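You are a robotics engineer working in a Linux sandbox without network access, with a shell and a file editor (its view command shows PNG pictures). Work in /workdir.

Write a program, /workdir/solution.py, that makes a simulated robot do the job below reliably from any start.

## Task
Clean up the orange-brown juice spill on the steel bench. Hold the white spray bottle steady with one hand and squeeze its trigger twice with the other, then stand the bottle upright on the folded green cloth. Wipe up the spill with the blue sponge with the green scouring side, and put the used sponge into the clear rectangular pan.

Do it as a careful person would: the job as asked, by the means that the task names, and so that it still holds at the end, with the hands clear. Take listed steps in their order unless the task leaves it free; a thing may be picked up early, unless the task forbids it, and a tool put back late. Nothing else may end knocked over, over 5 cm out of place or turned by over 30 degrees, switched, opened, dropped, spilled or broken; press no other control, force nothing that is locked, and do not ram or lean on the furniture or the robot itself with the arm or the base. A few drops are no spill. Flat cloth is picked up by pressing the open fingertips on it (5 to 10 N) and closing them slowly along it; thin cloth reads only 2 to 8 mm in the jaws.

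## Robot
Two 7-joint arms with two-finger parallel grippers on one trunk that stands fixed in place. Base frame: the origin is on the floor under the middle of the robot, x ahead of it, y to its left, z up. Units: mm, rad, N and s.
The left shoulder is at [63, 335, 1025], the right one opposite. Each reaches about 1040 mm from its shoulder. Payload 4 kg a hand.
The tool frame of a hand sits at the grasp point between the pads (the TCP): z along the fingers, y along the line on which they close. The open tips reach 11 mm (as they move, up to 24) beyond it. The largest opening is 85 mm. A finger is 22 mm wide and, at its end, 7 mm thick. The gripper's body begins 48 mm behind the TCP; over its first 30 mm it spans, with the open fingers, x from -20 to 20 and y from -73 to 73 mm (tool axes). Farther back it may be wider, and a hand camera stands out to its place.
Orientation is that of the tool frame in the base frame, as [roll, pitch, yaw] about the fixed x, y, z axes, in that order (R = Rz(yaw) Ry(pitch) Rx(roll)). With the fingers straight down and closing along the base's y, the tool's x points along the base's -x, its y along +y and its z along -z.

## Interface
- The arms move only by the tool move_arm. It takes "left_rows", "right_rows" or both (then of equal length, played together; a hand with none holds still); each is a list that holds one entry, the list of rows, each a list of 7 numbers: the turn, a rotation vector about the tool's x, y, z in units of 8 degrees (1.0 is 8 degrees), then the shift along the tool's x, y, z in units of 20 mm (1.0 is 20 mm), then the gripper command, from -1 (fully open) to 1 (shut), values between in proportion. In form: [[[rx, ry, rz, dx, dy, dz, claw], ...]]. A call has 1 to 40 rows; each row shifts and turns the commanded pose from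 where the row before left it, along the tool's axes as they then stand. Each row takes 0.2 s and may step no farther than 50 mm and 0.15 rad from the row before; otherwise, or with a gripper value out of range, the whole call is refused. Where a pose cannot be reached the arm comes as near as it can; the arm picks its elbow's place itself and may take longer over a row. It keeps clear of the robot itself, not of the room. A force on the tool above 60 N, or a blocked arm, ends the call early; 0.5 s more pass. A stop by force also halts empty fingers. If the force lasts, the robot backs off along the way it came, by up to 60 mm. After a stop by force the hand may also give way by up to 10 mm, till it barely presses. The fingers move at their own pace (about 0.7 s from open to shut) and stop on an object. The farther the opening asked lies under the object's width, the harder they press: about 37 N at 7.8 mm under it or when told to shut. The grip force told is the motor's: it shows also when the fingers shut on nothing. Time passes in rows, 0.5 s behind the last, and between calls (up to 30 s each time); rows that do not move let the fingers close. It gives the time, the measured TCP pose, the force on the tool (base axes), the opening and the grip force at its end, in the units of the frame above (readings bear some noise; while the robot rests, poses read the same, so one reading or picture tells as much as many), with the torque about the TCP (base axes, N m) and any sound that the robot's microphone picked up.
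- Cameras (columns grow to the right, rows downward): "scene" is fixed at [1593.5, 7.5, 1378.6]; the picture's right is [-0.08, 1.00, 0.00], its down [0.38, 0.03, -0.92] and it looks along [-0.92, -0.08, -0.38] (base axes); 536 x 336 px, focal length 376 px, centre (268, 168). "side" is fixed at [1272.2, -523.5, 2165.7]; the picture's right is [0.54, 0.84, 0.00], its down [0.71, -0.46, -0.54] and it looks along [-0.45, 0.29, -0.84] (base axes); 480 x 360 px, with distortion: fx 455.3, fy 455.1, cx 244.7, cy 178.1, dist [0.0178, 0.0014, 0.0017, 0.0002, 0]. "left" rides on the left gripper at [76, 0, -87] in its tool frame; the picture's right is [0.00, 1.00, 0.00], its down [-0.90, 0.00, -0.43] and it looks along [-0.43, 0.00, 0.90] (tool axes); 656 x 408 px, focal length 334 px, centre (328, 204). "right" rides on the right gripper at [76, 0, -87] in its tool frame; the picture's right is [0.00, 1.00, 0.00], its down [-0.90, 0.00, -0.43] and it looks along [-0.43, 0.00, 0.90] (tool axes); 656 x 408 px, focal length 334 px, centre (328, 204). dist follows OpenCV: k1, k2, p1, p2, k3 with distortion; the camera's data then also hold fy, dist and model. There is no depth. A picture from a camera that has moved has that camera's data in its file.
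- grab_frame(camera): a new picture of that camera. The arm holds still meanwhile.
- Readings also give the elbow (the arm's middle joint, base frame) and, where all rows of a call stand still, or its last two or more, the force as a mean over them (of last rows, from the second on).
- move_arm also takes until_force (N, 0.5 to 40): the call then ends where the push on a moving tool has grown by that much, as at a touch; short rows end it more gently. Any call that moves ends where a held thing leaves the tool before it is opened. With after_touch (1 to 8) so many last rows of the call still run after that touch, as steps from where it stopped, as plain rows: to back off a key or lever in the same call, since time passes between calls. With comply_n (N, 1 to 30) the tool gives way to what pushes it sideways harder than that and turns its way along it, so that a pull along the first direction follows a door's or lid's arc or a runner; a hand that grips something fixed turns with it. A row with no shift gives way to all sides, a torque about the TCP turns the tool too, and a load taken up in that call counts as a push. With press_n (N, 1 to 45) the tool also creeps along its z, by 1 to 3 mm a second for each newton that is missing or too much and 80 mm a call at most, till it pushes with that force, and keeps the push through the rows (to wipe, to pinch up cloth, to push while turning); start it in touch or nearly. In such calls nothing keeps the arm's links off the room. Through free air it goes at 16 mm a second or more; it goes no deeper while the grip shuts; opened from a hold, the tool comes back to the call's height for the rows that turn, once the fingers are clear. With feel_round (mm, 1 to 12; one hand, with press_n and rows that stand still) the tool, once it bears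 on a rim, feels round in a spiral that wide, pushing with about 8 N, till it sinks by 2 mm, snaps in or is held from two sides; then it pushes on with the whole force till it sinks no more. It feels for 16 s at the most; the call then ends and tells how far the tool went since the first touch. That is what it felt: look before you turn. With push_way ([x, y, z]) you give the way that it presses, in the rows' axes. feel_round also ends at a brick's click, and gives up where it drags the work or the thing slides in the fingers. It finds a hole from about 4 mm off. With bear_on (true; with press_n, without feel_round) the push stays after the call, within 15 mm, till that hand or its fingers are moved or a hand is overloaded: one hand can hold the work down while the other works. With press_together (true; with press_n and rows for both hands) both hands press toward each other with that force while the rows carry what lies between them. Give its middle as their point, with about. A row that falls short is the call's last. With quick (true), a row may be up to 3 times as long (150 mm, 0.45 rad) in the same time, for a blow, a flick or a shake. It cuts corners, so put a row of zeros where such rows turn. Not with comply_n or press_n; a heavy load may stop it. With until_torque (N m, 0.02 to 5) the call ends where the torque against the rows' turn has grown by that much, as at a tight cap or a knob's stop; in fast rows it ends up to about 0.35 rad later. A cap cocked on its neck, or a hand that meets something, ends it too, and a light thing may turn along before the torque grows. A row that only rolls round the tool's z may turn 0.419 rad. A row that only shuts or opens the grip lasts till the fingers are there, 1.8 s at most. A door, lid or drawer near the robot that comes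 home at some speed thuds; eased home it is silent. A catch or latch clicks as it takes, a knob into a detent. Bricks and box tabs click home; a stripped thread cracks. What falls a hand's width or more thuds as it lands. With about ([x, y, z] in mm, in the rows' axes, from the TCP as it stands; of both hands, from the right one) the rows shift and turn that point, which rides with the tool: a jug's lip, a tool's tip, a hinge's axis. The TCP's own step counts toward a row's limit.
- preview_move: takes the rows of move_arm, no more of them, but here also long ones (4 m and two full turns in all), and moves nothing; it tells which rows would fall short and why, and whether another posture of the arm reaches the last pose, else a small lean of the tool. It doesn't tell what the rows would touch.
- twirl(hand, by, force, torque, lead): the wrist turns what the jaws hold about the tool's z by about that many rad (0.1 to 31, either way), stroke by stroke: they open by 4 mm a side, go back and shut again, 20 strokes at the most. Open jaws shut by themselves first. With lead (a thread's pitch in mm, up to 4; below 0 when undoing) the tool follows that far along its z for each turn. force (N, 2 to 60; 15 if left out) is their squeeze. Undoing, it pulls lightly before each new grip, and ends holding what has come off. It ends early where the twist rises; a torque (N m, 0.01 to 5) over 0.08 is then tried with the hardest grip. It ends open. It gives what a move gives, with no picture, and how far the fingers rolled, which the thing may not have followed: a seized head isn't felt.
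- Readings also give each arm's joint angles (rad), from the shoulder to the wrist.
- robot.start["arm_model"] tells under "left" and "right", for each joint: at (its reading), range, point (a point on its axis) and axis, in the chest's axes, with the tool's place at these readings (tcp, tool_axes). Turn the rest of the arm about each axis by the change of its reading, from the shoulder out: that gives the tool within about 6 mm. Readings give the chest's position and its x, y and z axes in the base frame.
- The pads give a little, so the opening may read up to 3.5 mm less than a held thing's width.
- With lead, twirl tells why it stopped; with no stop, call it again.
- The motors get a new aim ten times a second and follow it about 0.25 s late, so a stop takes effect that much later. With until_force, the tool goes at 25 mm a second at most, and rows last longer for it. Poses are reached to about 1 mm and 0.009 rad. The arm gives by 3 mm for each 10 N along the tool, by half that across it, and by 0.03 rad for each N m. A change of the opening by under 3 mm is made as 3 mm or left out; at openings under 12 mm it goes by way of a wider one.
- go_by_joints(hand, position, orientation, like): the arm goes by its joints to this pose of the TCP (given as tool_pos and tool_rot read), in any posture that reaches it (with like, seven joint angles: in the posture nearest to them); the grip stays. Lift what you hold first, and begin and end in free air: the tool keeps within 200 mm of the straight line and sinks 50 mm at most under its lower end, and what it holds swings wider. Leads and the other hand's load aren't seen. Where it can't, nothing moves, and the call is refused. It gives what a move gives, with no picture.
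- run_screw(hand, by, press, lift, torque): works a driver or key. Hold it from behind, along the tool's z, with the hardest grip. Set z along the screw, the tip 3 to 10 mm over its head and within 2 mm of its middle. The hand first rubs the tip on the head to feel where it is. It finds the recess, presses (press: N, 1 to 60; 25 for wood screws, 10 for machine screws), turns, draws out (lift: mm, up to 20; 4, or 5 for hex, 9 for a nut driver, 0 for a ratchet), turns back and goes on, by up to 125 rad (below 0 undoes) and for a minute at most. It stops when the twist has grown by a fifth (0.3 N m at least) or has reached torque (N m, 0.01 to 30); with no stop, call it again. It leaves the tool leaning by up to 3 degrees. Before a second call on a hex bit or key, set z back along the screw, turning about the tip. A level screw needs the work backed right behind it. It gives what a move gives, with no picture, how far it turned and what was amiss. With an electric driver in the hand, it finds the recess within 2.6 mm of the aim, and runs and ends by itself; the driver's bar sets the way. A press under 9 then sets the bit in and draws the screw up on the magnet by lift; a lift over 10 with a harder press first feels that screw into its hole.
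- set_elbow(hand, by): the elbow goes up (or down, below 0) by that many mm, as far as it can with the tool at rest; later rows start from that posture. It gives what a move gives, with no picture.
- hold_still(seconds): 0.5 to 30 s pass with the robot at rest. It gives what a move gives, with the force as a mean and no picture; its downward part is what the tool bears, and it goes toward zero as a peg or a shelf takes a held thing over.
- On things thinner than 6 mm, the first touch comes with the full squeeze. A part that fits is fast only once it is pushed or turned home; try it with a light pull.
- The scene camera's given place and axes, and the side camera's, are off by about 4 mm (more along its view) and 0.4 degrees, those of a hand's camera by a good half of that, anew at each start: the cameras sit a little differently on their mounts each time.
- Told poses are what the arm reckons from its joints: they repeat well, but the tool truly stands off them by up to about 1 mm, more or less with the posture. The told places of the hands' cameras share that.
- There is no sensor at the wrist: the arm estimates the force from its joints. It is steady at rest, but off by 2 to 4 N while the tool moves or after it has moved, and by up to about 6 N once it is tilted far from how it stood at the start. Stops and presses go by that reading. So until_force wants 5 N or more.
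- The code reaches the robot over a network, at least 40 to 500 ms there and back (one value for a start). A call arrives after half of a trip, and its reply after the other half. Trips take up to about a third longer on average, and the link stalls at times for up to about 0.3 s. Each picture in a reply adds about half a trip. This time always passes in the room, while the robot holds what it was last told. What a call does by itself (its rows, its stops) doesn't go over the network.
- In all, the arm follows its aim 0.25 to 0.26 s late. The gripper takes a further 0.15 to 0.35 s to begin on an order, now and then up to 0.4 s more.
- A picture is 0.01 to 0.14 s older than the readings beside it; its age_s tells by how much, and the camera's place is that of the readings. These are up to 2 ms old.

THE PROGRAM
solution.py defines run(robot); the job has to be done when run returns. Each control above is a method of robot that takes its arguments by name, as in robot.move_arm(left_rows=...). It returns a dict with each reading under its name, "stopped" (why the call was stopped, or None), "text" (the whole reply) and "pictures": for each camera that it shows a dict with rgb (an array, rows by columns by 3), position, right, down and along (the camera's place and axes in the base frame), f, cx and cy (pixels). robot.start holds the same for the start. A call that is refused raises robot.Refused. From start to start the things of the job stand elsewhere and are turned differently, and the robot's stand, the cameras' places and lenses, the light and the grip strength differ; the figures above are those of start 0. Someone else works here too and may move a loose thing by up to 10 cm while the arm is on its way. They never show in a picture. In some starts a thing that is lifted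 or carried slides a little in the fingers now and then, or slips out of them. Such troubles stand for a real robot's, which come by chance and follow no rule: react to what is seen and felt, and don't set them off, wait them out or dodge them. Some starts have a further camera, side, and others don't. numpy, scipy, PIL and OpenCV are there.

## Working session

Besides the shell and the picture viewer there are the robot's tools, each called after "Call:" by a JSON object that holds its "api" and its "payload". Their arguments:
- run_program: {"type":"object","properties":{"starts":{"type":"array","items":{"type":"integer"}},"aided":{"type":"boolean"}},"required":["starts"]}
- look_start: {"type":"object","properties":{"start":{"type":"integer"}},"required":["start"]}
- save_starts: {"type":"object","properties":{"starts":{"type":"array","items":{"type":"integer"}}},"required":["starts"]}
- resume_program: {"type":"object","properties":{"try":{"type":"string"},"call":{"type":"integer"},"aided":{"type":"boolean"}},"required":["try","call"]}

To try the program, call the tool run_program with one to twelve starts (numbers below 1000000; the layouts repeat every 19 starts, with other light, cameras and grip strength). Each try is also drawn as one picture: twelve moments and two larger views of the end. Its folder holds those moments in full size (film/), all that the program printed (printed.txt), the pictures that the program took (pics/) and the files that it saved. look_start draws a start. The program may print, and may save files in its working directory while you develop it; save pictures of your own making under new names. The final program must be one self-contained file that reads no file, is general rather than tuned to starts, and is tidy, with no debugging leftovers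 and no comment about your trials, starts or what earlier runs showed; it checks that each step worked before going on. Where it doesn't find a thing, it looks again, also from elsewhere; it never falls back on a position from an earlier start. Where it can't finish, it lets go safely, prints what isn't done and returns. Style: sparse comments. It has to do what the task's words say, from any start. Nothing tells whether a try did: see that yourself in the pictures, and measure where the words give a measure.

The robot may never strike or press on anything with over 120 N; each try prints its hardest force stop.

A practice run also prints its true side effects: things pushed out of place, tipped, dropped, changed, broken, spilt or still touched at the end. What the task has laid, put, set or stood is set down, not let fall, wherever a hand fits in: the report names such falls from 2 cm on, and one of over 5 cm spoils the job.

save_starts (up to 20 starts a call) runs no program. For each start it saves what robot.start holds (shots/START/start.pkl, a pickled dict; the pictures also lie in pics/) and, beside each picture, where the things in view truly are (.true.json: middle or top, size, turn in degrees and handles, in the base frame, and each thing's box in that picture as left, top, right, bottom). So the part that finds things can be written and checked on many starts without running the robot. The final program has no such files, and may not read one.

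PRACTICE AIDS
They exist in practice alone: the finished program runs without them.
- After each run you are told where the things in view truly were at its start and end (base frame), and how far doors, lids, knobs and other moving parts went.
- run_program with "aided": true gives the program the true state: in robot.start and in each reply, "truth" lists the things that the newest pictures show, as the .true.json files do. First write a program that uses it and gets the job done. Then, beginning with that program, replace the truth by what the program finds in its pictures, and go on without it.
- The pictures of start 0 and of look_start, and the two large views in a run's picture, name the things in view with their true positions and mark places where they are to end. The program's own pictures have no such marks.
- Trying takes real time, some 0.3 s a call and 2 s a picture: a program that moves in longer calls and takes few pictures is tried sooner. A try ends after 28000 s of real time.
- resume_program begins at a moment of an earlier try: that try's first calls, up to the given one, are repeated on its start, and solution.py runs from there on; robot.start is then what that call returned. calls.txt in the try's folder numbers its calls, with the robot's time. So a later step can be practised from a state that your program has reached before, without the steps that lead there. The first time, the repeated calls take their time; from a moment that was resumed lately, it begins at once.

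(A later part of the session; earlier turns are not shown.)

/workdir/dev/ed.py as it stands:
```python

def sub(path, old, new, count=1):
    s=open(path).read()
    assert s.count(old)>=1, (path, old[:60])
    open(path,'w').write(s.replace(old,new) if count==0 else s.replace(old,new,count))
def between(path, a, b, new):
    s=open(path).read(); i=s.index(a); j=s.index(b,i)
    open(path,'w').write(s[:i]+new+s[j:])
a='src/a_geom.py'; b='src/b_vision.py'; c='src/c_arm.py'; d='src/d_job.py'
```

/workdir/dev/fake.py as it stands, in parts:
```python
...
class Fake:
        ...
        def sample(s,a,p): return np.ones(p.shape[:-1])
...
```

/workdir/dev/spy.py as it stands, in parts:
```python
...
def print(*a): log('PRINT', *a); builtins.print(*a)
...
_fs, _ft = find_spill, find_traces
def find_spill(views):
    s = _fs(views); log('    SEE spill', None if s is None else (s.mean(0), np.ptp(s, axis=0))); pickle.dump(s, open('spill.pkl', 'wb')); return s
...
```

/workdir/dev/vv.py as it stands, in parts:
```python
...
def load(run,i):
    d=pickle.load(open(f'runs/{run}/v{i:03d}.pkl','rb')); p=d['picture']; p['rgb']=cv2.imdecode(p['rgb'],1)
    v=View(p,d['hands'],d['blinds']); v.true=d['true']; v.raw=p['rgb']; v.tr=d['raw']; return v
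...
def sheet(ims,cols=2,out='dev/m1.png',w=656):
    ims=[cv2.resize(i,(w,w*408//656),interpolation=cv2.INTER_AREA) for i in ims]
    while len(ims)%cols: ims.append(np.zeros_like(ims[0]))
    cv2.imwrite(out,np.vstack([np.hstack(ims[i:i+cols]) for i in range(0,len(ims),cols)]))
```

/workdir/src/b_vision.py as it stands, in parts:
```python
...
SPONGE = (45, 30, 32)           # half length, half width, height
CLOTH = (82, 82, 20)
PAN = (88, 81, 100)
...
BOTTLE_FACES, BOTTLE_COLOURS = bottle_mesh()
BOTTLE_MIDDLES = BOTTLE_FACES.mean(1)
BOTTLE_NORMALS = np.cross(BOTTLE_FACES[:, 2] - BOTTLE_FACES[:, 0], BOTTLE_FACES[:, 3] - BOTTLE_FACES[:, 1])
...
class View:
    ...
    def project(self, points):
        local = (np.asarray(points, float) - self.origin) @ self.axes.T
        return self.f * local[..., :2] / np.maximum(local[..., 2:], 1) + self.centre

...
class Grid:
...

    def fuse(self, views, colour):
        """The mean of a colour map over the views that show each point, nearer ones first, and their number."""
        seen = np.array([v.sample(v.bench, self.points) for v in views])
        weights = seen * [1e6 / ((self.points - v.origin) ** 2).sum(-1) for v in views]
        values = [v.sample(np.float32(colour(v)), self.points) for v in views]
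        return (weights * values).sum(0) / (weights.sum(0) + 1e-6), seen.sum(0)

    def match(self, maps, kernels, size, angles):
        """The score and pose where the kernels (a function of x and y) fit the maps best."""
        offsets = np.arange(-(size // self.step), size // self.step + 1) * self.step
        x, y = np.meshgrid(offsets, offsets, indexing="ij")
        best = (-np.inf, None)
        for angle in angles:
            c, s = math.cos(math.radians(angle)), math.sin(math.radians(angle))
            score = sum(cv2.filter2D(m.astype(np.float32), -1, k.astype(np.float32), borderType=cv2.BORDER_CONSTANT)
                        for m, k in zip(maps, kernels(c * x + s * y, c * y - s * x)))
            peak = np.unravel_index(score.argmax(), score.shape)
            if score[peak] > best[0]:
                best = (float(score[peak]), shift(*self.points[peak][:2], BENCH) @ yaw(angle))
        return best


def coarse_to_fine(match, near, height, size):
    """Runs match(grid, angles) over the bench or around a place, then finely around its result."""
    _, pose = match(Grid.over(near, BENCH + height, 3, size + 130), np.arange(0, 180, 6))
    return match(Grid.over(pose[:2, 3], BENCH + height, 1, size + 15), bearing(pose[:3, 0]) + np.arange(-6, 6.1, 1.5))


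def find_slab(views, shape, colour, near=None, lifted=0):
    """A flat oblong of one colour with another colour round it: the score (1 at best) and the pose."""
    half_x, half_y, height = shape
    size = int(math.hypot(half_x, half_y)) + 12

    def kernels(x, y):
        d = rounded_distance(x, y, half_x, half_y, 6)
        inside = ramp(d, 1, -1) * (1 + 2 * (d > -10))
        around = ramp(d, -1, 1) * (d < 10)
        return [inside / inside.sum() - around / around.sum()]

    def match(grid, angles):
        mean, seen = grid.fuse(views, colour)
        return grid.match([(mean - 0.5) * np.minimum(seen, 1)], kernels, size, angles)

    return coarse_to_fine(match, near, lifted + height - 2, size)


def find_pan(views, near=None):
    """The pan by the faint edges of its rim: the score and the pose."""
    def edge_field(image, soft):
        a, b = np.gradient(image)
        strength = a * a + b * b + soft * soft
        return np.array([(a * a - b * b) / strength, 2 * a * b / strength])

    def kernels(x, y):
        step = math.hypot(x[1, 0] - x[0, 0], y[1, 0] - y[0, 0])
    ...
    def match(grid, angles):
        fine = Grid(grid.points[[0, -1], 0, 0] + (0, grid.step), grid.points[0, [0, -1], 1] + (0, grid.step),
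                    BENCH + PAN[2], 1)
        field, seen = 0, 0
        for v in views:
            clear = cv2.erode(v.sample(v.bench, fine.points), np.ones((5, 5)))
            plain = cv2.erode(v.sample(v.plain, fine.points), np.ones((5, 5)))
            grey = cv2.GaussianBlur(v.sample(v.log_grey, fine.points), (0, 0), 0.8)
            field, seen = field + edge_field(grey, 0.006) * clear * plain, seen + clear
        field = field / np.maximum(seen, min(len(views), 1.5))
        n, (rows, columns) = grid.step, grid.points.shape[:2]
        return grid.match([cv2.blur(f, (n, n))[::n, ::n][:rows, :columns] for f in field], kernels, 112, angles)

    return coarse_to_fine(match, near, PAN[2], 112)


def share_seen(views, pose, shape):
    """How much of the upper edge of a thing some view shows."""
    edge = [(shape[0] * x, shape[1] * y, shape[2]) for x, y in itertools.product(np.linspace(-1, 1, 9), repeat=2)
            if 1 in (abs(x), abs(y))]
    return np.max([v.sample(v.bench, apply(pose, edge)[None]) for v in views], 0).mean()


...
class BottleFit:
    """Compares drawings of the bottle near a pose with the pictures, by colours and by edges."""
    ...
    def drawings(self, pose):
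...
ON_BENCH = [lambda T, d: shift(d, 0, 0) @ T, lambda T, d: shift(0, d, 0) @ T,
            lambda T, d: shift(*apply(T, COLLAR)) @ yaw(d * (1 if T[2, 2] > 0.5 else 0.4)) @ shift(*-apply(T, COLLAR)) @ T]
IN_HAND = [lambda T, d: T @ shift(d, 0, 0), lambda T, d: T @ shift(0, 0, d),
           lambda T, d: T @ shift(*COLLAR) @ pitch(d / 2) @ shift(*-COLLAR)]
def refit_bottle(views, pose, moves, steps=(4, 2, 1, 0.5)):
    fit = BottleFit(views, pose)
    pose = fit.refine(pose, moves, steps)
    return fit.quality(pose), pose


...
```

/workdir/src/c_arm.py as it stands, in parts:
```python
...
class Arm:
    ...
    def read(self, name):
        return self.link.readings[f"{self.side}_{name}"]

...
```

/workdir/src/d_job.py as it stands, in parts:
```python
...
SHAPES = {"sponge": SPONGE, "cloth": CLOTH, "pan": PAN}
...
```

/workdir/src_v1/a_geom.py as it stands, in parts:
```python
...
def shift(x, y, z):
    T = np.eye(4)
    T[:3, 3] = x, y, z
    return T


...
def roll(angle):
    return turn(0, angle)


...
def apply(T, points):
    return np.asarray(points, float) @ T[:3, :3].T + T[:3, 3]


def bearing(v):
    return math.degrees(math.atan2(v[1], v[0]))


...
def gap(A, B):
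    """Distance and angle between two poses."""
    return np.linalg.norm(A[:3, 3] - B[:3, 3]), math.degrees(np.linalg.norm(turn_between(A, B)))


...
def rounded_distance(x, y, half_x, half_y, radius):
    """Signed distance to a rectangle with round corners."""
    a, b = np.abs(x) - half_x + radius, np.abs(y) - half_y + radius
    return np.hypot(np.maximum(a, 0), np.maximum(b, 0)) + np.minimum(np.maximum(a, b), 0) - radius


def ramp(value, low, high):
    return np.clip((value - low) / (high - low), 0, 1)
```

View /workdir/dev/m1.png

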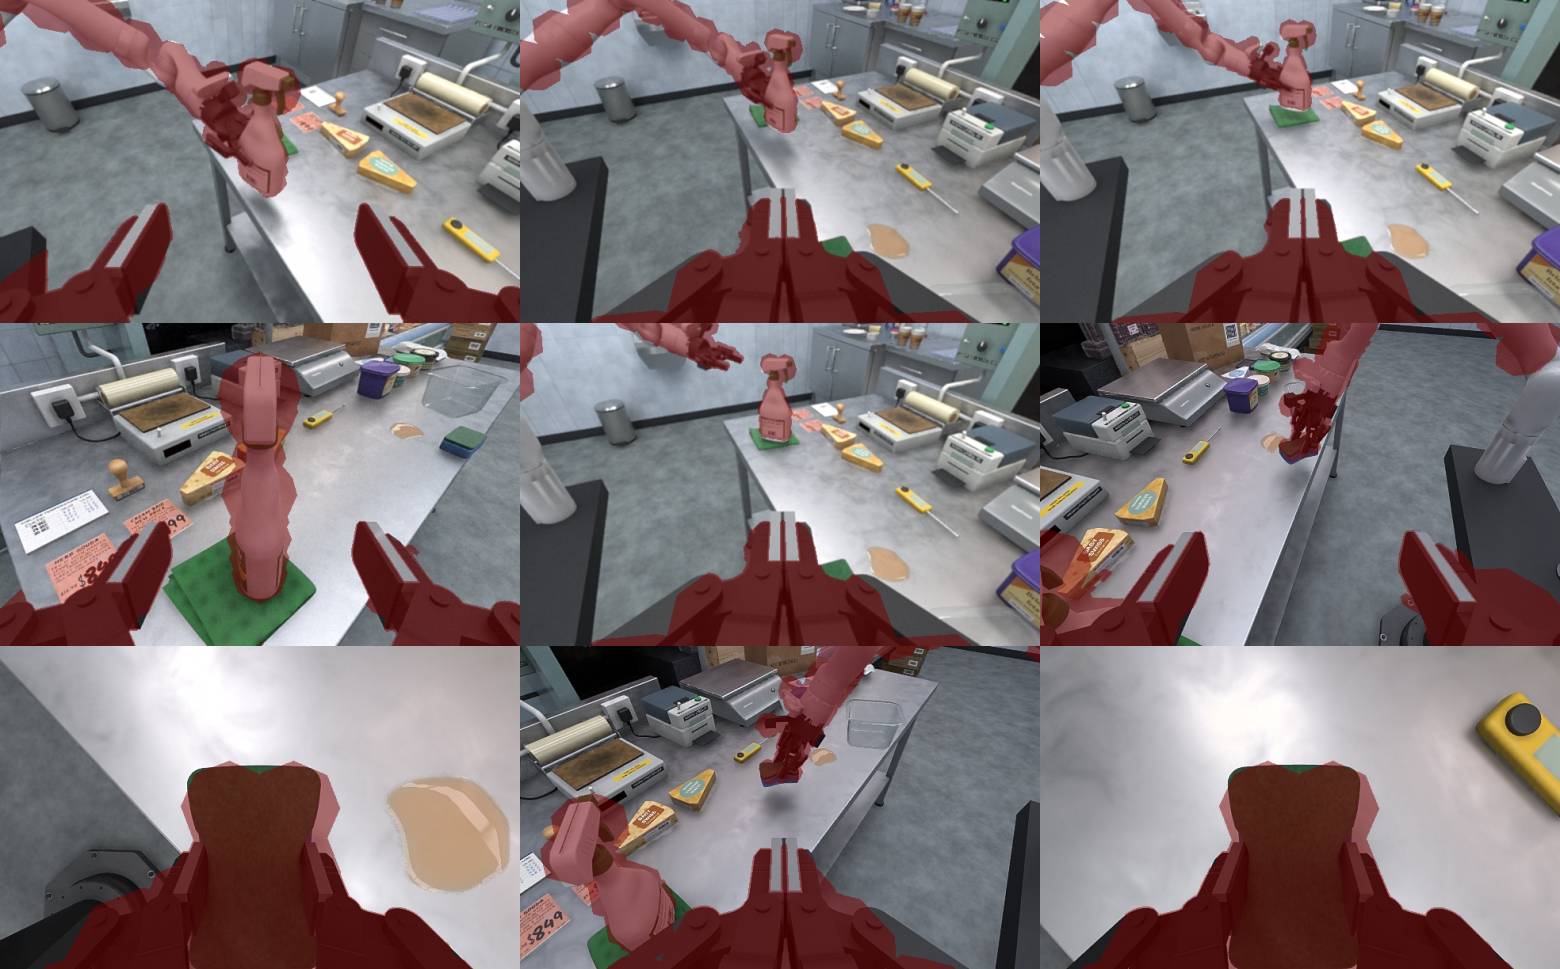

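```bash
cd /workdir && python3 - <<'E'
exec(open('dev/ed.py').read())
between(b,'    def fuse(self','    def match(self','''    def worth(self, view):
        """How exactly a view places each point: near and steep views do it best."""
        rays = view.origin - self.points
        return 1e6 * (rays[..., 2] / (rays ** 2).sum(-1)) ** 2

    def fuse(self, views, colour):
        """The mean of a colour map over the views that show each point, by their worth, and their number."""
        seen = np.array([v.sample(v.bench, self.points) for v in views])
        weights = seen * [self.worth(v) for v in views]
        values = [v.sample(np.float32(colour(v)), self.points) for v in views]
        return (weights * values).sum(0) / (weights.sum(0) + 1e-6), seen.sum(0)

''')
between(b,'def find_slab(','def find_pan(','''def find_slab(views, shape, level, paint, near):
    """An oblong that paint(grid) fills at a level over the bench: the score (1 at best) and the pose."""
    size = int(math.hypot(*shape[:2])) + 12

    def kernels(x, y):
        d = rounded_distance(x, y, *shape[:2], 6)
        inside = ramp(d, 1, -1) * (1 + 2 * (d > -10))
        around = ramp(d, -1, 1) * (d < 10)
        return [inside / inside.sum() - around / around.sum()]

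    def match(grid, angles):
        mean, seen = paint(grid)
        return grid.match([(mean - 0.5) * np.minimum(seen, 1)], kernels, size, angles)

    score, pose = coarse_to_fine(match, near, level, size)
    return score / max(share_seen(views, pose, shape), 0.5), pose


def find_cloth(views, near=None):
    return find_slab(views, CLOTH, CLOTH[2] / 2, lambda grid: grid.fuse(views, lambda v: v.green), near)


def find_sponge(views, cloth, near=None):
    """The sponge by its top, green or else blue, with the other colour close by and away from the cloth."""
    def painter(top, flank):
        def paint(grid):
            mean, seen = grid.fuse(views, lambda v: getattr(v, top))
            other = np.max([v.sample(np.float32(getattr(v, flank) * v.bench), grid.points) for v in views], 0)
            close = cv2.dilate(cv2.blur(other, (2, 2)), np.ones((200 // grid.step, 200 // grid.step))) > 0.5
            x, y, _ = np.moveaxis(apply(np.linalg.inv(cloth), grid.points), -1, 0)
            return mean * close * (rounded_distance(x, y, *CLOTH[:2], 6) > 5), seen
        return paint

    found = find_slab(views, SPONGE, SPONGE[2] - 3, painter("green", "blue"), near)
    if found[0] < 0.4:
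        found = max(found, find_slab(views, SPONGE, SPONGE[2] - 12, painter("blue", "green"), near), key=lambda f: f[0])
    return found


''')
between(b,'        field, seen = 0, 0\n','        n, (rows','''        field, seen = 0, 0
        worths = np.sqrt([fine.worth(v) for v in views])
        for v, worth in zip(views, worths / worths.max(0)):
            clear = worth * cv2.erode(v.sample(v.bench, fine.points), np.ones((5, 5)))
            plain = cv2.erode(v.sample(v.plain, fine.points), np.ones((5, 5)))
            grey = cv2.GaussianBlur(v.sample(v.log_grey, fine.points), (0, 0), 0.8)
            field, seen = field + edge_field(grey, 0.006) * clear * plain, seen + clear
        field = field / np.maximum(seen, 1)
''')
sub(b,'''    return coarse_to_fine(match, near, PAN[2], 112)
''','''    score, pose = coarse_to_fine(match, near, PAN[2], 112)
    return score / max(share_seen(views, pose, PAN), 0.7), pose
''')
s=open(b).read(); i=s.index('def share_seen'); j=s.index('def find_spill'); blk=s[i:j]; s=s[:i]+s[j:]
s=s.replace('def coarse_to_fine',blk+'def coarse_to_fine'); open(b,'w').write(s)
E
cat > dev/ev.py <<'E'
import sys,functools
exec(open('dev/vv.py').read())
ld=functools.lru_cache(40)(load)
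def err(n,T,U):
    per=dict(bottle=360,cloth=90).get(n,180)
    return np.linalg.norm((T-U)[:2,3]),(bearing(T[:3,0])-bearing(U[:3,0])+per/2)%per-per/2
def one(a):
    run,name=a; out=[]; done=set()
    for f,n,ids,args,r in pickle.load(open(f'runs/{run}/finds.pkl','rb')):
        if n!=name or tuple(ids) in done: continue
        done.add(tuple(ids)); V=[ld(run,i) for i in ids]; tr=V[-1].true
        if n not in tr: continue
        near=next((x for x in args if x is not None and x.shape==(2,)),None)
        if n=='pan': q,T=find_pan(V,near)
        if n=='cloth': q,T=find_cloth(V,near)
        if n=='sponge': q,T=find_sponge(V,tr['cloth'],near)
        e=err(n,T,tr[n]); o=err(n,r[1],tr[n]); out.append((run,ids,near is None,q,*e,r[0],*o,share_seen(V,tr[n],SHAPES[n]),(T-tr[n])[:2,3]))
    return out
if __name__=='__main__':
    from multiprocessing import Pool
    runs=[os.path.basename(os.path.dirname(p)) for g in sys.argv[2:] for p in sorted(glob.glob(f'runs/{g}*/finds.pkl'))]
    with Pool(2) as p: R=sum(p.map(one,[(r,sys.argv[1]) for r in runs],1),[])
    last=None
    for r in R:
        key=(r[0],r[2],round(r[4]/2),round(r[3],1))
        if key!=last: print(r[0],r[1][0],len(r[1]),'S' if r[2] else 'n','q%.2f e%.1f a%.1f | old q%.2f e%.1f a%.1f | seen %.2f'%r[3:10],r[10])
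        last=key
E
for n in cloth sponge pan; do echo $n; python3 dev/ev.py $n 012; done
```

```text
cloth
012_start0 0 4 S q0.74 e1.0 a1.5 | old q0.64 e9.2 a-1.5 | seen 1.00 [ 0. -1.]
012_start0 11 1 n q0.68 e4.1 a1.5 | old q0.33 e13.0 a0.0 | seen 0.41 [ 1. -4.]
012_start0 12 1 n q0.78 e1.4 a0.0 | old q0.56 e9.4 a0.0 | seen 0.75 [-1. -1.]
012_start0 15 2 n q0.63 e1.4 a0.0 | old q0.54 e7.6 a0.0 | seen 0.94 [-1. -1.]
012_start0 25 4 S q0.68 e2.2 a0.0 | old q0.47 e1.0 a0.0 | seen 0.85 [2. 1.]
012_start0 37 4 S q0.65 e2.2 a0.0 | old q0.48 e1.4 a0.0 | seen 0.84 [2. 1.]
012_start0 49 4 S q0.67 e1.4 a0.0 | old q0.48 e1.0 a0.0 | seen 0.84 [1. 1.]
012_start1 0 4 S q0.70 e3.6 a-0.5 | old q0.60 e4.5 a-2.0 | seen 1.00 [ 2. -3.]
012_start1 11 1 n q0.36 e75.6 a-17.0 | old q0.19 e85.7 a-14.0 | seen 0.25 [-23. -72.]
012_start1 14 4 S q0.71 e3.6 a-0.5 | old q0.66 e4.5 a-2.0 | seen 1.00 [ 2. -3.]
012_start1 22 1 n q0.59 e23.1 a-2.0 | old q0.29 e39.5 a-2.0 | seen 0.42 [ -2. -23.]
012_start1 23 1 n q0.61 e20.2 a-0.5 | old q0.45 e33.7 a-0.5 | seen 0.72 [ -3. -20.]
012_start1 26 4 S q0.53 e7.2 a1.0 | old q0.45 e5.8 a-0.5 | seen 1.00 [ 6. -4.]
012_start1 26 6 S q0.57 e6.4 a1.0 | old q0.48 e7.3 a2.5 | seen 1.00 [ 5. -4.]
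012_start1 32 4 S q0.53 e7.2 a1.0 | old q0.45 e5.8 a-0.5 | seen 0.99 [ 6. -4.]
012_start1 32 6 S q0.57 e6.4 a1.0 | old q0.48 e9.1 a5.5 | seen 0.99 [ 5. -4.]
012_start1 38 4 S q0.53 e7.8 a2.5 | old q0.44 e5.8 a-0.5 | seen 0.99 [ 6. -5.]
012_start1 38 6 S q0.57 e6.4 a1.0 | old q0.48 e8.1 a5.5 | seen 0.99 [ 5. -4.]
012_start1 44 4 S q0.53 e7.2 a1.0 | old q0.45 e5.8 a-0.5 | seen 1.00 [ 6. -4.]
012_start1 44 6 S q0.57 e6.4 a1.0 | old q0.48 e9.1 a5.5 | seen 1.00 [ 5. -4.]
012_start1 50 4 S q0.53 e8.1 a1.0 | old q0.44 e5.8 a-0.5 | seen 0.99 [ 7. -4.]
012_start1 50 6 S q0.56 e6.4 a1.0 | old q0.47 e9.1 a5.5 | seen 0.99 [ 5. -4.]
012_start1 56 4 S q0.53 e7.2 a1.0 | old q0.45 e5.8 a-0.5 | seen 1.00 [ 6. -4.]
012_start1 56 6 S q0.57 e6.4 a1.0 | old q0.48 e7.6 a2.5 | seen 1.00 [ 5. -4.]
012_start1 62 4 S q0.53 e7.2 a1.0 | old q0.45 e5.8 a-0.5 | seen 0.99 [ 6. -4.]
012_start1 62 6 S q0.57 e6.4 a1.0 | old q0.48 e7.3 a2.5 | seen 0.99 [ 5. -4.]
012_start1 68 4 S q0.53 e7.2 a1.0 | old q0.44 e5.8 a-0.5 | seen 0.99 [ 6. -4.]
012_start1 68 6 S q0.57 e6.4 a1.0 | old q0.48 e9.1 a5.5 | seen 0.99 [ 5. -4.]
012_start1 74 4 S q0.53 e7.8 a2.5 | old q0.45 e5.8 a-0.5 | seen 0.98 [ 6. -5.]
012_start1 74 6 S q0.57 e6.4 a1.0 | old q0.48 e9.1 a5.5 | seen 0.98 [ 5. -4.]
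012_start13 0 4 S q0.76 e1.0 a1.5 | old q0.66 e4.5 a0.0 | seen 1.00 [-1.  0.]
012_start13 11 1 n q0.71 e10.0 a-1.5 | old q0.35 e18.1 a-1.5 | seen 0.44 [  0. -10.]
012_start13 12 1 n q0.72 e8.0 a-1.5 | old q0.53 e17.1 a-1.5 | seen 0.73 [ 0. -8.]
012_start13 15 2 n q0.63 e4.1 a-1.5 | old q0.44 e14.0 a-1.5 | seen 0.72 [ 1. -4.]
012_start13 25 4 S q0.58 e3.2 a3.0 | old q0.47 e7.0 a4.5 | seen 0.91 [-3.  1.]
012_start13 37 4 S q0.58 e0.0 a1.5 | old q0.47 e4.2 a0.0 | seen 0.94 [0. 0.]
012_start13 49 4 S q0.57 e3.2 a3.0 | old q0.47 e6.0 a4.5 | seen 0.92 [-3.  1.]
sponge
012_start0 0 4 S q0.64 e2.8 a0.8 | old q0.55 e2.2 a-0.7 | seen 1.00 [-2. -2.]
012_start0 17 2 n q0.86 e1.4 a0.8 | old q0.86 e1.4 a0.8 | seen 1.00 [ 1. -1.]
012_start0 25 4 S q0.66 e3.6 a0.8 | old q0.59 e3.2 a0.8 | seen 1.00 [-2. -3.]
012_start0 29 2 n q0.86 e1.4 a-0.7 | old q0.85 e1.4 a-0.7 | seen 1.00 [ 1. -1.]
012_start0 37 4 S q0.65 e2.2 a-0.1 | old q0.60 e2.2 a-0.1 | seen 1.00 [-1. -2.]
012_start0 41 2 n q0.85 e1.0 a-0.1 | old q0.84 e1.0 a-0.1 | seen 1.00 [1. 0.]
012_start0 47 2 n q0.85 e0.3 a-0.1 | old q0.84 e0.3 a-0.1 | seen 1.00 [-0.2 -0.2]
012_start0 49 4 S q0.66 e2.8 a-0.1 | old q0.60 e2.8 a-0.1 | seen 1.00 [-2. -2.]
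012_start0 53 2 n q0.85 e0.0 a-0.1 | old q0.84 e0.0 a-0.1 | seen 1.00 [0. 0.]
012_start0 61 4 S q0.65 e2.8 a0.0 | old q0.60 e2.2 a0.0 | seen 1.00 [-2. -2.]
012_start0 65 2 n q0.85 e1.4 a0.0 | old q0.84 e1.4 a0.0 | seen 1.00 [ 1. -1.]
012_start0 73 4 S q0.67 e2.8 a-0.7 | old q0.63 e2.2 a-0.7 | seen 1.00 [-2. -2.]
012_start0 77 2 n q0.85 e1.4 a-0.7 | old q0.83 e1.4 a-0.7 | seen 1.00 [ 1. -1.]
012_start0 83 2 n q0.85 e0.4 a0.2 | old q0.83 e0.4 a0.2 | seen 1.00 [0.4 0. ]
012_start0 85 4 S q0.68 e1.0 a0.2 | old q0.65 e1.0 a-1.3 | seen 1.00 [ 0. -1.]
012_start0 89 2 n q0.86 e1.0 a0.2 | old q0.83 e1.0 a0.2 | seen 1.00 [1. 0.]
012_start0 103 2 n q0.03 e6.5 a-0.2 | old q0.64 e3.2 a-0.2 | seen 1.00 [-4.8  4.4]
012_start1 0 4 S q0.71 e3.2 a0.4 | old q0.62 e3.6 a0.4 | seen 1.00 [-3. -1.]
012_start13 0 4 S q0.60 e3.2 a-1.2 | old q0.56 e3.0 a0.3 | seen 1.00 [-3.  1.]
012_start13 17 2 n q0.80 e4.5 a-1.2 | old q0.78 e4.5 a-1.2 | seen 1.00 [-4. -2.]
012_start13 25 4 S q0.60 e4.0 a-0.8 | old q0.57 e3.2 a-0.8 | seen 1.00 [-4.  0.]
012_start13 29 2 n q0.80 e5.4 a-0.8 | old q0.79 e5.4 a-0.8 | seen 1.00 [-5. -2.]
012_start13 31 2 n q0.79 e4.5 a-0.8 | old q0.80 e4.5 a-0.8 | seen 1.00 [-4. -2.]
012_start13 37 4 S q0.63 e3.2 a-0.8 | old q0.63 e3.6 a-0.8 | seen 1.00 [-3. -1.]
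012_start13 41 2 n q0.79 e4.5 a-0.8 | old q0.78 e4.5 a-0.8 | seen 1.00 [-4. -2.]
012_start13 49 4 S q0.60 e2.2 a-0.8 | old q0.59 e3.2 a0.7 | seen 1.00 [-2. -1.]
012_start13 53 2 n q0.79 e4.5 a-0.8 | old q0.78 e4.1 a-0.8 | seen 1.00 [-4. -2.]
012_start13 69 2 n q0.04 e28.1 a-88.7 | old q0.63 e3.9 a-0.2 | seen 1.00 [-17.3  22.2]
pan
012_start0 0 4 S q0.49 e4.1 a-1.5 | old q0.45 e4.1 a0.0 | seen 1.00 [1. 4.]
012_start0 21 2 n q0.20 e195.5 a88.5 | old q0.09 e195.5 a88.5 | seen 0.03 [-85. 176.]
012_start0 25 4 S q0.48 e4.0 a-1.5 | old q0.44 e4.1 a0.0 | seen 1.00 [0. 4.]
012_start0 33 2 n q0.22 e240.8 a-61.5 | old q0.11 e241.7 a-61.5 | seen 0.04 [ 29. 239.]
012_start0 37 4 S q0.49 e4.0 a-1.5 | old q0.45 e4.1 a0.0 | seen 1.00 [0. 4.]
012_start0 45 2 n q0.17 e329.8 a33.0 | old q0.11 e329.8 a33.0 | seen 0.00 [-199.  263.]
012_start0 49 4 S q0.48 e4.1 a-1.5 | old q0.45 e3.2 a0.0 | seen 1.00 [1. 4.]
012_start0 57 2 n q0.18 e338.5 a-54.0 | old q0.12 e338.5 a-54.0 | seen 0.00 [-218.  259.]
012_start0 61 4 S q0.48 e4.0 a-1.5 | old q0.44 e4.1 a0.0 | seen 1.00 [0. 4.]
012_start0 69 2 n q0.23 e339.9 a-54.0 | old q0.16 e339.9 a-54.0 | seen 0.00 [-219.  260.]
012_start0 73 4 S q0.48 e4.0 a-1.5 | old q0.44 e4.1 a0.0 | seen 1.00 [0. 4.]
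012_start0 81 2 n q0.22 e238.2 a-54.0 | old q0.15 e290.1 a-52.5 | seen 0.00 [-208.  116.]
012_start0 85 4 S q0.48 e4.0 a-1.5 | old q0.44 e3.2 a0.0 | seen 1.00 [0. 4.]
012_start0 93 2 n q0.37 e131.5 a-57.0 | old q0.19 e22.5 a-90.0 | seen 0.47 [ -56. -119.]
012_start0 97 2 n q0.15 e180.9 a-55.5 | old q0.18 e14.1 a-1.5 | seen 0.62 [-46. 175.]
012_start0 99 2 n q0.34 e2.2 a0.0 | old q0.31 e2.8 a0.0 | seen 0.99 [-2.  1.]
012_start0 101 2 n q0.54 e2.2 a0.0 | old q0.53 e13.5 a-1.5 | seen 1.00 [-1.  2.]
012_start1 0 4 S q0.51 e2.2 a0.0 | old q0.44 e2.2 a1.5 | seen 1.00 [-2. -1.]
012_start13 0 4 S q0.46 e5.4 a0.5 | old q0.41 e7.1 a-1.0 | seen 1.00 [-5.  2.]
012_start13 21 2 n q0.19 e271.2 a75.5 | old q0.18 e260.2 a65.0 | seen 0.28 [ 216. -164.]
012_start13 25 4 S q0.46 e5.4 a0.5 | old q0.41 e6.1 a0.5 | seen 1.00 [-5.  2.]
012_start13 33 2 n q0.27 e241.2 a65.0 | old q0.18 e128.1 a-19.0 | seen 0.43 [ -39. -238.]
012_start13 37 4 S q0.46 e5.4 a0.5 | old q0.41 e6.1 a0.5 | seen 1.00 [-5.  2.]
012_start13 45 2 n q0.34 e15.2 a-89.5 | old q0.16 e125.0 a-19.0 | seen 0.44 [ -6. -14.]
012_start13 49 4 S q0.45 e5.0 a0.5 | old q0.41 e12.0 a0.5 | seen 1.00 [-4.  3.]
012_start13 57 2 n q0.53 e13.0 a2.0 | old q0.39 e13.0 a2.0 | seen 0.98 [  0. -13.]
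012_start13 61 2 n q0.18 e21.0 a17.0 | old q0.20 e15.7 a89.0 | seen 0.59 [-1. 21.]
012_start13 63 2 n q0.38 e6.4 a2.0 | old q0.35 e6.4 a0.5 | seen 0.94 [-5. -4.]
012_start13 65 2 n q0.31 e5.0 a-1.0 | old q0.31 e10.0 a-1.0 | seen 1.00 [-4.  3.]
012_start13 67 2 n q0.60 e5.4 a-1.0 | old q0.51 e4.5 a-1.0 | seen 1.00 [-5.  2.]
```

```bash
cd /workdir && cat > dev/showpan.py <<'E'
import sys
exec(open('dev/vv.py').read())
ims=[]
def ring(hx,hy,r,z):
    P=[]
    for k,(sx,sy) in enumerate(((1,1),(-1,1),(-1,-1),(1,-1))):
        for a in np.radians(np.linspace(0,90,7)+90*k): P.append((sx*(hx-r)+r*np.cos(a),sy*(hy-r)+r*np.sin(a),z))
    return np.array(P)
for a in sys.argv[1:]:
    r,i=a.split(':'); v=load(r,int(i)); im=v.raw[:,:,::-1].copy(); T=v.true['pan']
    for R,c in ((ring(88,81,35,100),(0,0,255)),(ring(74,67,24,100),(255,0,0))):
        for p in v.project(apply(T,in_steps and np.vstack([np.linspace(a,b,3) for a,b in zip(R,np.roll(R,-1,0))]))): cv2.circle(im,tuple(int(x) for x in p.round()),1,c,-1)
    ims.append(im)
sheet(ims,2)
E
python3 dev/showpan.py 012_start13:64 012_start13:66 012_start0:100 012_start13:68
```

```text
(no output)
```

View /workdir/dev/m1.png

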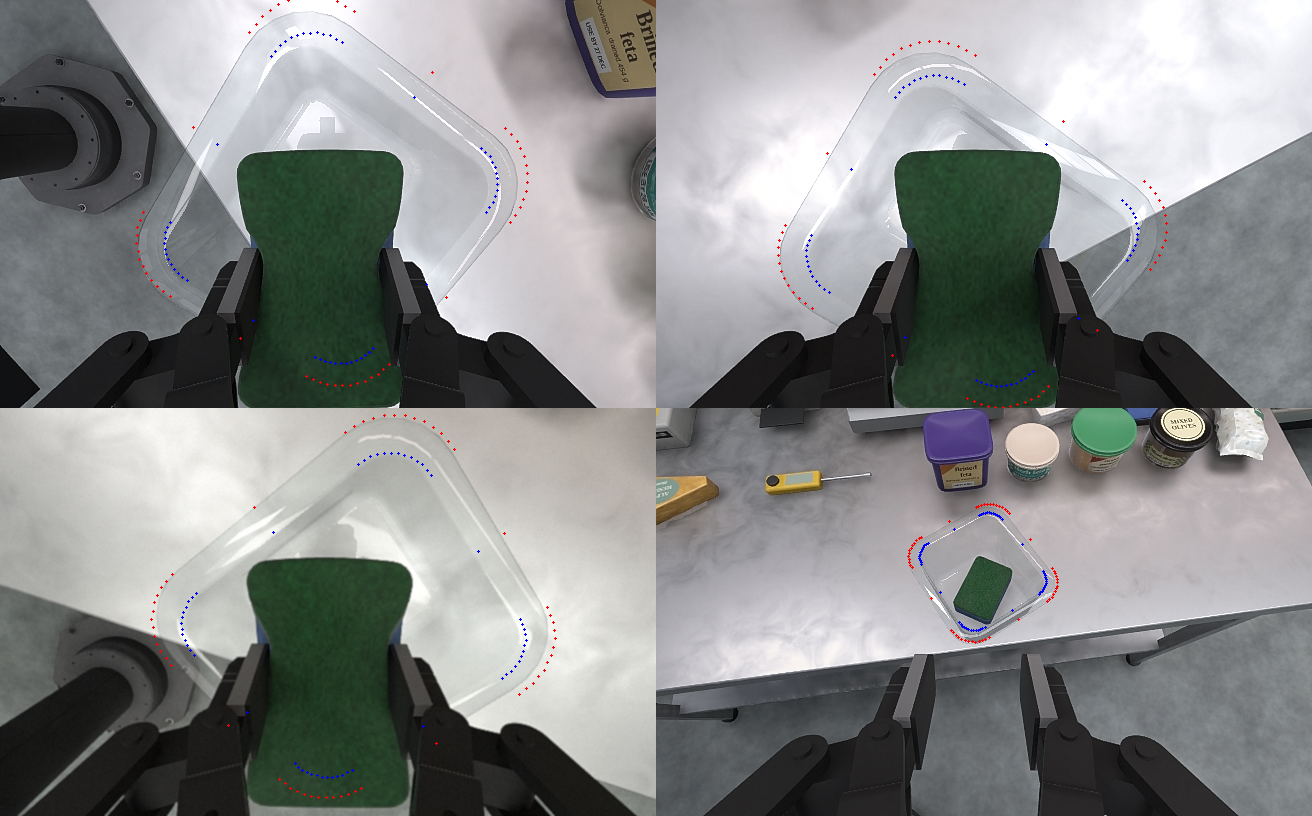

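```bash
cd /workdir && cat > dev/evb.py <<'E'
import sys,functools
exec(open('dev/vv.py').read())
ld=functools.lru_cache(40)(load)
def parts(V,T):
    fit=BottleFit(V,T); S=np.zeros((5,3))
    for crop,canvas,(col,pix) in fit.drawings(T):
        w=crop.most[2][pix]; green=(crop.gain[2][pix]+w)/2; plain=crop.gain[4][pix]/0.02
        for k in (1,2,3): S[k]+=w[col==k].sum(),green[col==k].sum(),plain[col==k].sum()
    return S[2,0],S[2,1]/max(S[2,0],1),S[1,2]/max(S[1,0],1),S[1,1]/max(S[1,0],1)
def one(run):
    out=[];done=set();rng=np.random.default_rng(0)
    for f,n,ids,args,r in pickle.load(open(f'runs/{run}/finds.pkl','rb')):
        if n!='bottle' or tuple(ids) in done or len(ids)>4: continue
        done.add(tuple(ids)); V=[ld(run,i) for i in ids]; U=V[-1].true['bottle']
        q,T=refit_bottle(V,U,ON_BENCH if U[2,2]>.9 else IN_HAND); out.append((run,ids,1,q,*parts(V,T)))
        for _ in range(2):
            a=rng.uniform(0,6.3); P=shift(*rng.uniform(40,120)*np.array([np.cos(a),np.sin(a)]),0)@U
            q,T=refit_bottle(V,P,ON_BENCH if U[2,2]>.9 else IN_HAND)
            if gap(T,U)[0]>20: out.append((run,ids,0,q,*parts(V,T)))
    return out
if __name__=='__main__':
    from multiprocessing import Pool
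    runs=[os.path.basename(os.path.dirname(p)) for g in sys.argv[1:] for p in sorted(glob.glob(f'runs/{g}*/finds.pkl'))]
    with Pool(2) as p: R=sum(p.map(one,runs,1),[])
    f='q%.2f area%.0f recall%.2f pale%.2f spill%.2f'
    for r in sorted([r for r in R if r[2]],key=lambda r:r[3])[:8]+sorted([r for r in R if r[2]],key=lambda r:r[5])[:4]: print('T',r[0],r[1],f%r[3:])
    for r in sorted([r for r in R if not r[2]],key=lambda r:-r[3])[:6]+sorted([r for r in R if not r[2]],key=lambda r:-r[5])[:4]: print('F',r[0],r[1],f%r[3:])
    print(len(R))
E
python3 dev/evb.py 012 006
```

```text
T 012_start1 [24, 25] q-0.03 area1211 recall0.42 pale0.98 spill0.01
T 006_start1 [98, 99] q0.26 area375 recall0.60 pale0.99 spill0.01
T 006_start13 [4, 5] q0.29 area1452 recall0.64 pale0.98 spill0.01
T 012_start13 [4, 5] q0.29 area1451 recall0.64 pale0.98 spill0.01
T 012_start0 [73, 74, 75, 76] q0.30 area3942 recall0.66 pale0.96 spill0.01
T 006_start1 [0, 1, 2, 3] q0.30 area2978 recall0.63 pale0.99 spill0.01
T 012_start1 [0, 1, 2, 3] q0.30 area2981 recall0.63 pale0.99 spill0.01
T 012_start1 [50, 51, 52, 53] q0.32 area3683 recall0.65 pale0.98 spill0.01
T 012_start1 [24, 25] q-0.03 area1211 recall0.42 pale0.98 spill0.01
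T 006_start1 [98, 99] q0.26 area375 recall0.60 pale0.99 spill0.01
T 006_start1 [0, 1, 2, 3] q0.30 area2978 recall0.63 pale0.99 spill0.01
T 012_start1 [0, 1, 2, 3] q0.30 area2981 recall0.63 pale0.99 spill0.01
F 006_start13 [8] q0.65 area1960 recall0.83 pale0.99 spill0.01
F 012_start0 [8] q0.64 area2010 recall0.83 pale0.99 spill0.00
F 012_start0 [10] q0.52 area1977 recall0.80 pale0.97 spill0.01
F 006_start13 [66, 67] q0.50 area785 recall0.83 pale0.99 spill0.01
F 012_start13 [10] q0.42 area1937 recall0.77 pale0.95 spill0.02
F 012_start1 [10] q0.42 area1966 recall0.75 pale0.97 spill0.02
F 006_start13 [66, 67] q0.50 area785 recall0.83 pale0.99 spill0.01
F 012_start0 [8] q0.64 area2010 recall0.83 pale0.99 spill0.00
F 006_start13 [8] q0.65 area1960 recall0.83 pale0.99 spill0.01
F 012_start0 [10] q0.52 area1977 recall0.80 pale0.97 spill0.01
359
```

```bash
cd /workdir && cat > dev/showb.py <<'E'
import sys
exec(open('dev/vv.py').read())
ims=[]
for a in sys.argv[1:]:
    r,i=a.split(':'); v=load(r,int(i)); U=v.true['bottle']; T=refit_bottle([v],U,ON_BENCH[:2],(2,1))[1] if 0 else U
    c=v.project(apply(T,(5,0,225))); d=(apply(T,(5,0,225))-v.origin)@v.axes[2]; h=85*v.f/d; z=190/h
    M=np.array([[z,0,190-z*c[0]],[0,z,190-z*c[1]]]); im=cv2.warpAffine(v.raw[:,:,::-1].copy(),M,(380,380),flags=cv2.INTER_CUBIC); o=im.copy()
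    rays=BOTTLE_MIDDLES-apply(np.linalg.inv(T),v.origin); f=np.flatnonzero((rays*BOTTLE_NORMALS).sum(1)<0); f=f[np.argsort(-(rays[f]**2).sum(1))]
    cv=np.zeros((380,380),np.uint8)
    for q,k in zip(v.project(apply(T,BOTTLE_FACES[f])),BOTTLE_COLOURS[f]): cv2.fillConvexPoly(cv,((q*z+M[:,2])).round().astype(np.int32),int(k))
    e=(cv2.dilate(cv,np.ones((2,2)))!=cv2.erode(cv,np.ones((2,2)))); o[e]=(0,0,255); ims.append(o)
cv2.imwrite('dev/m1.png',np.hstack(ims))
E
python3 dev/showb.py 012_start1:24 012_start1:18 012_start1:9 012_start0:4
```

```text
(no output)
```

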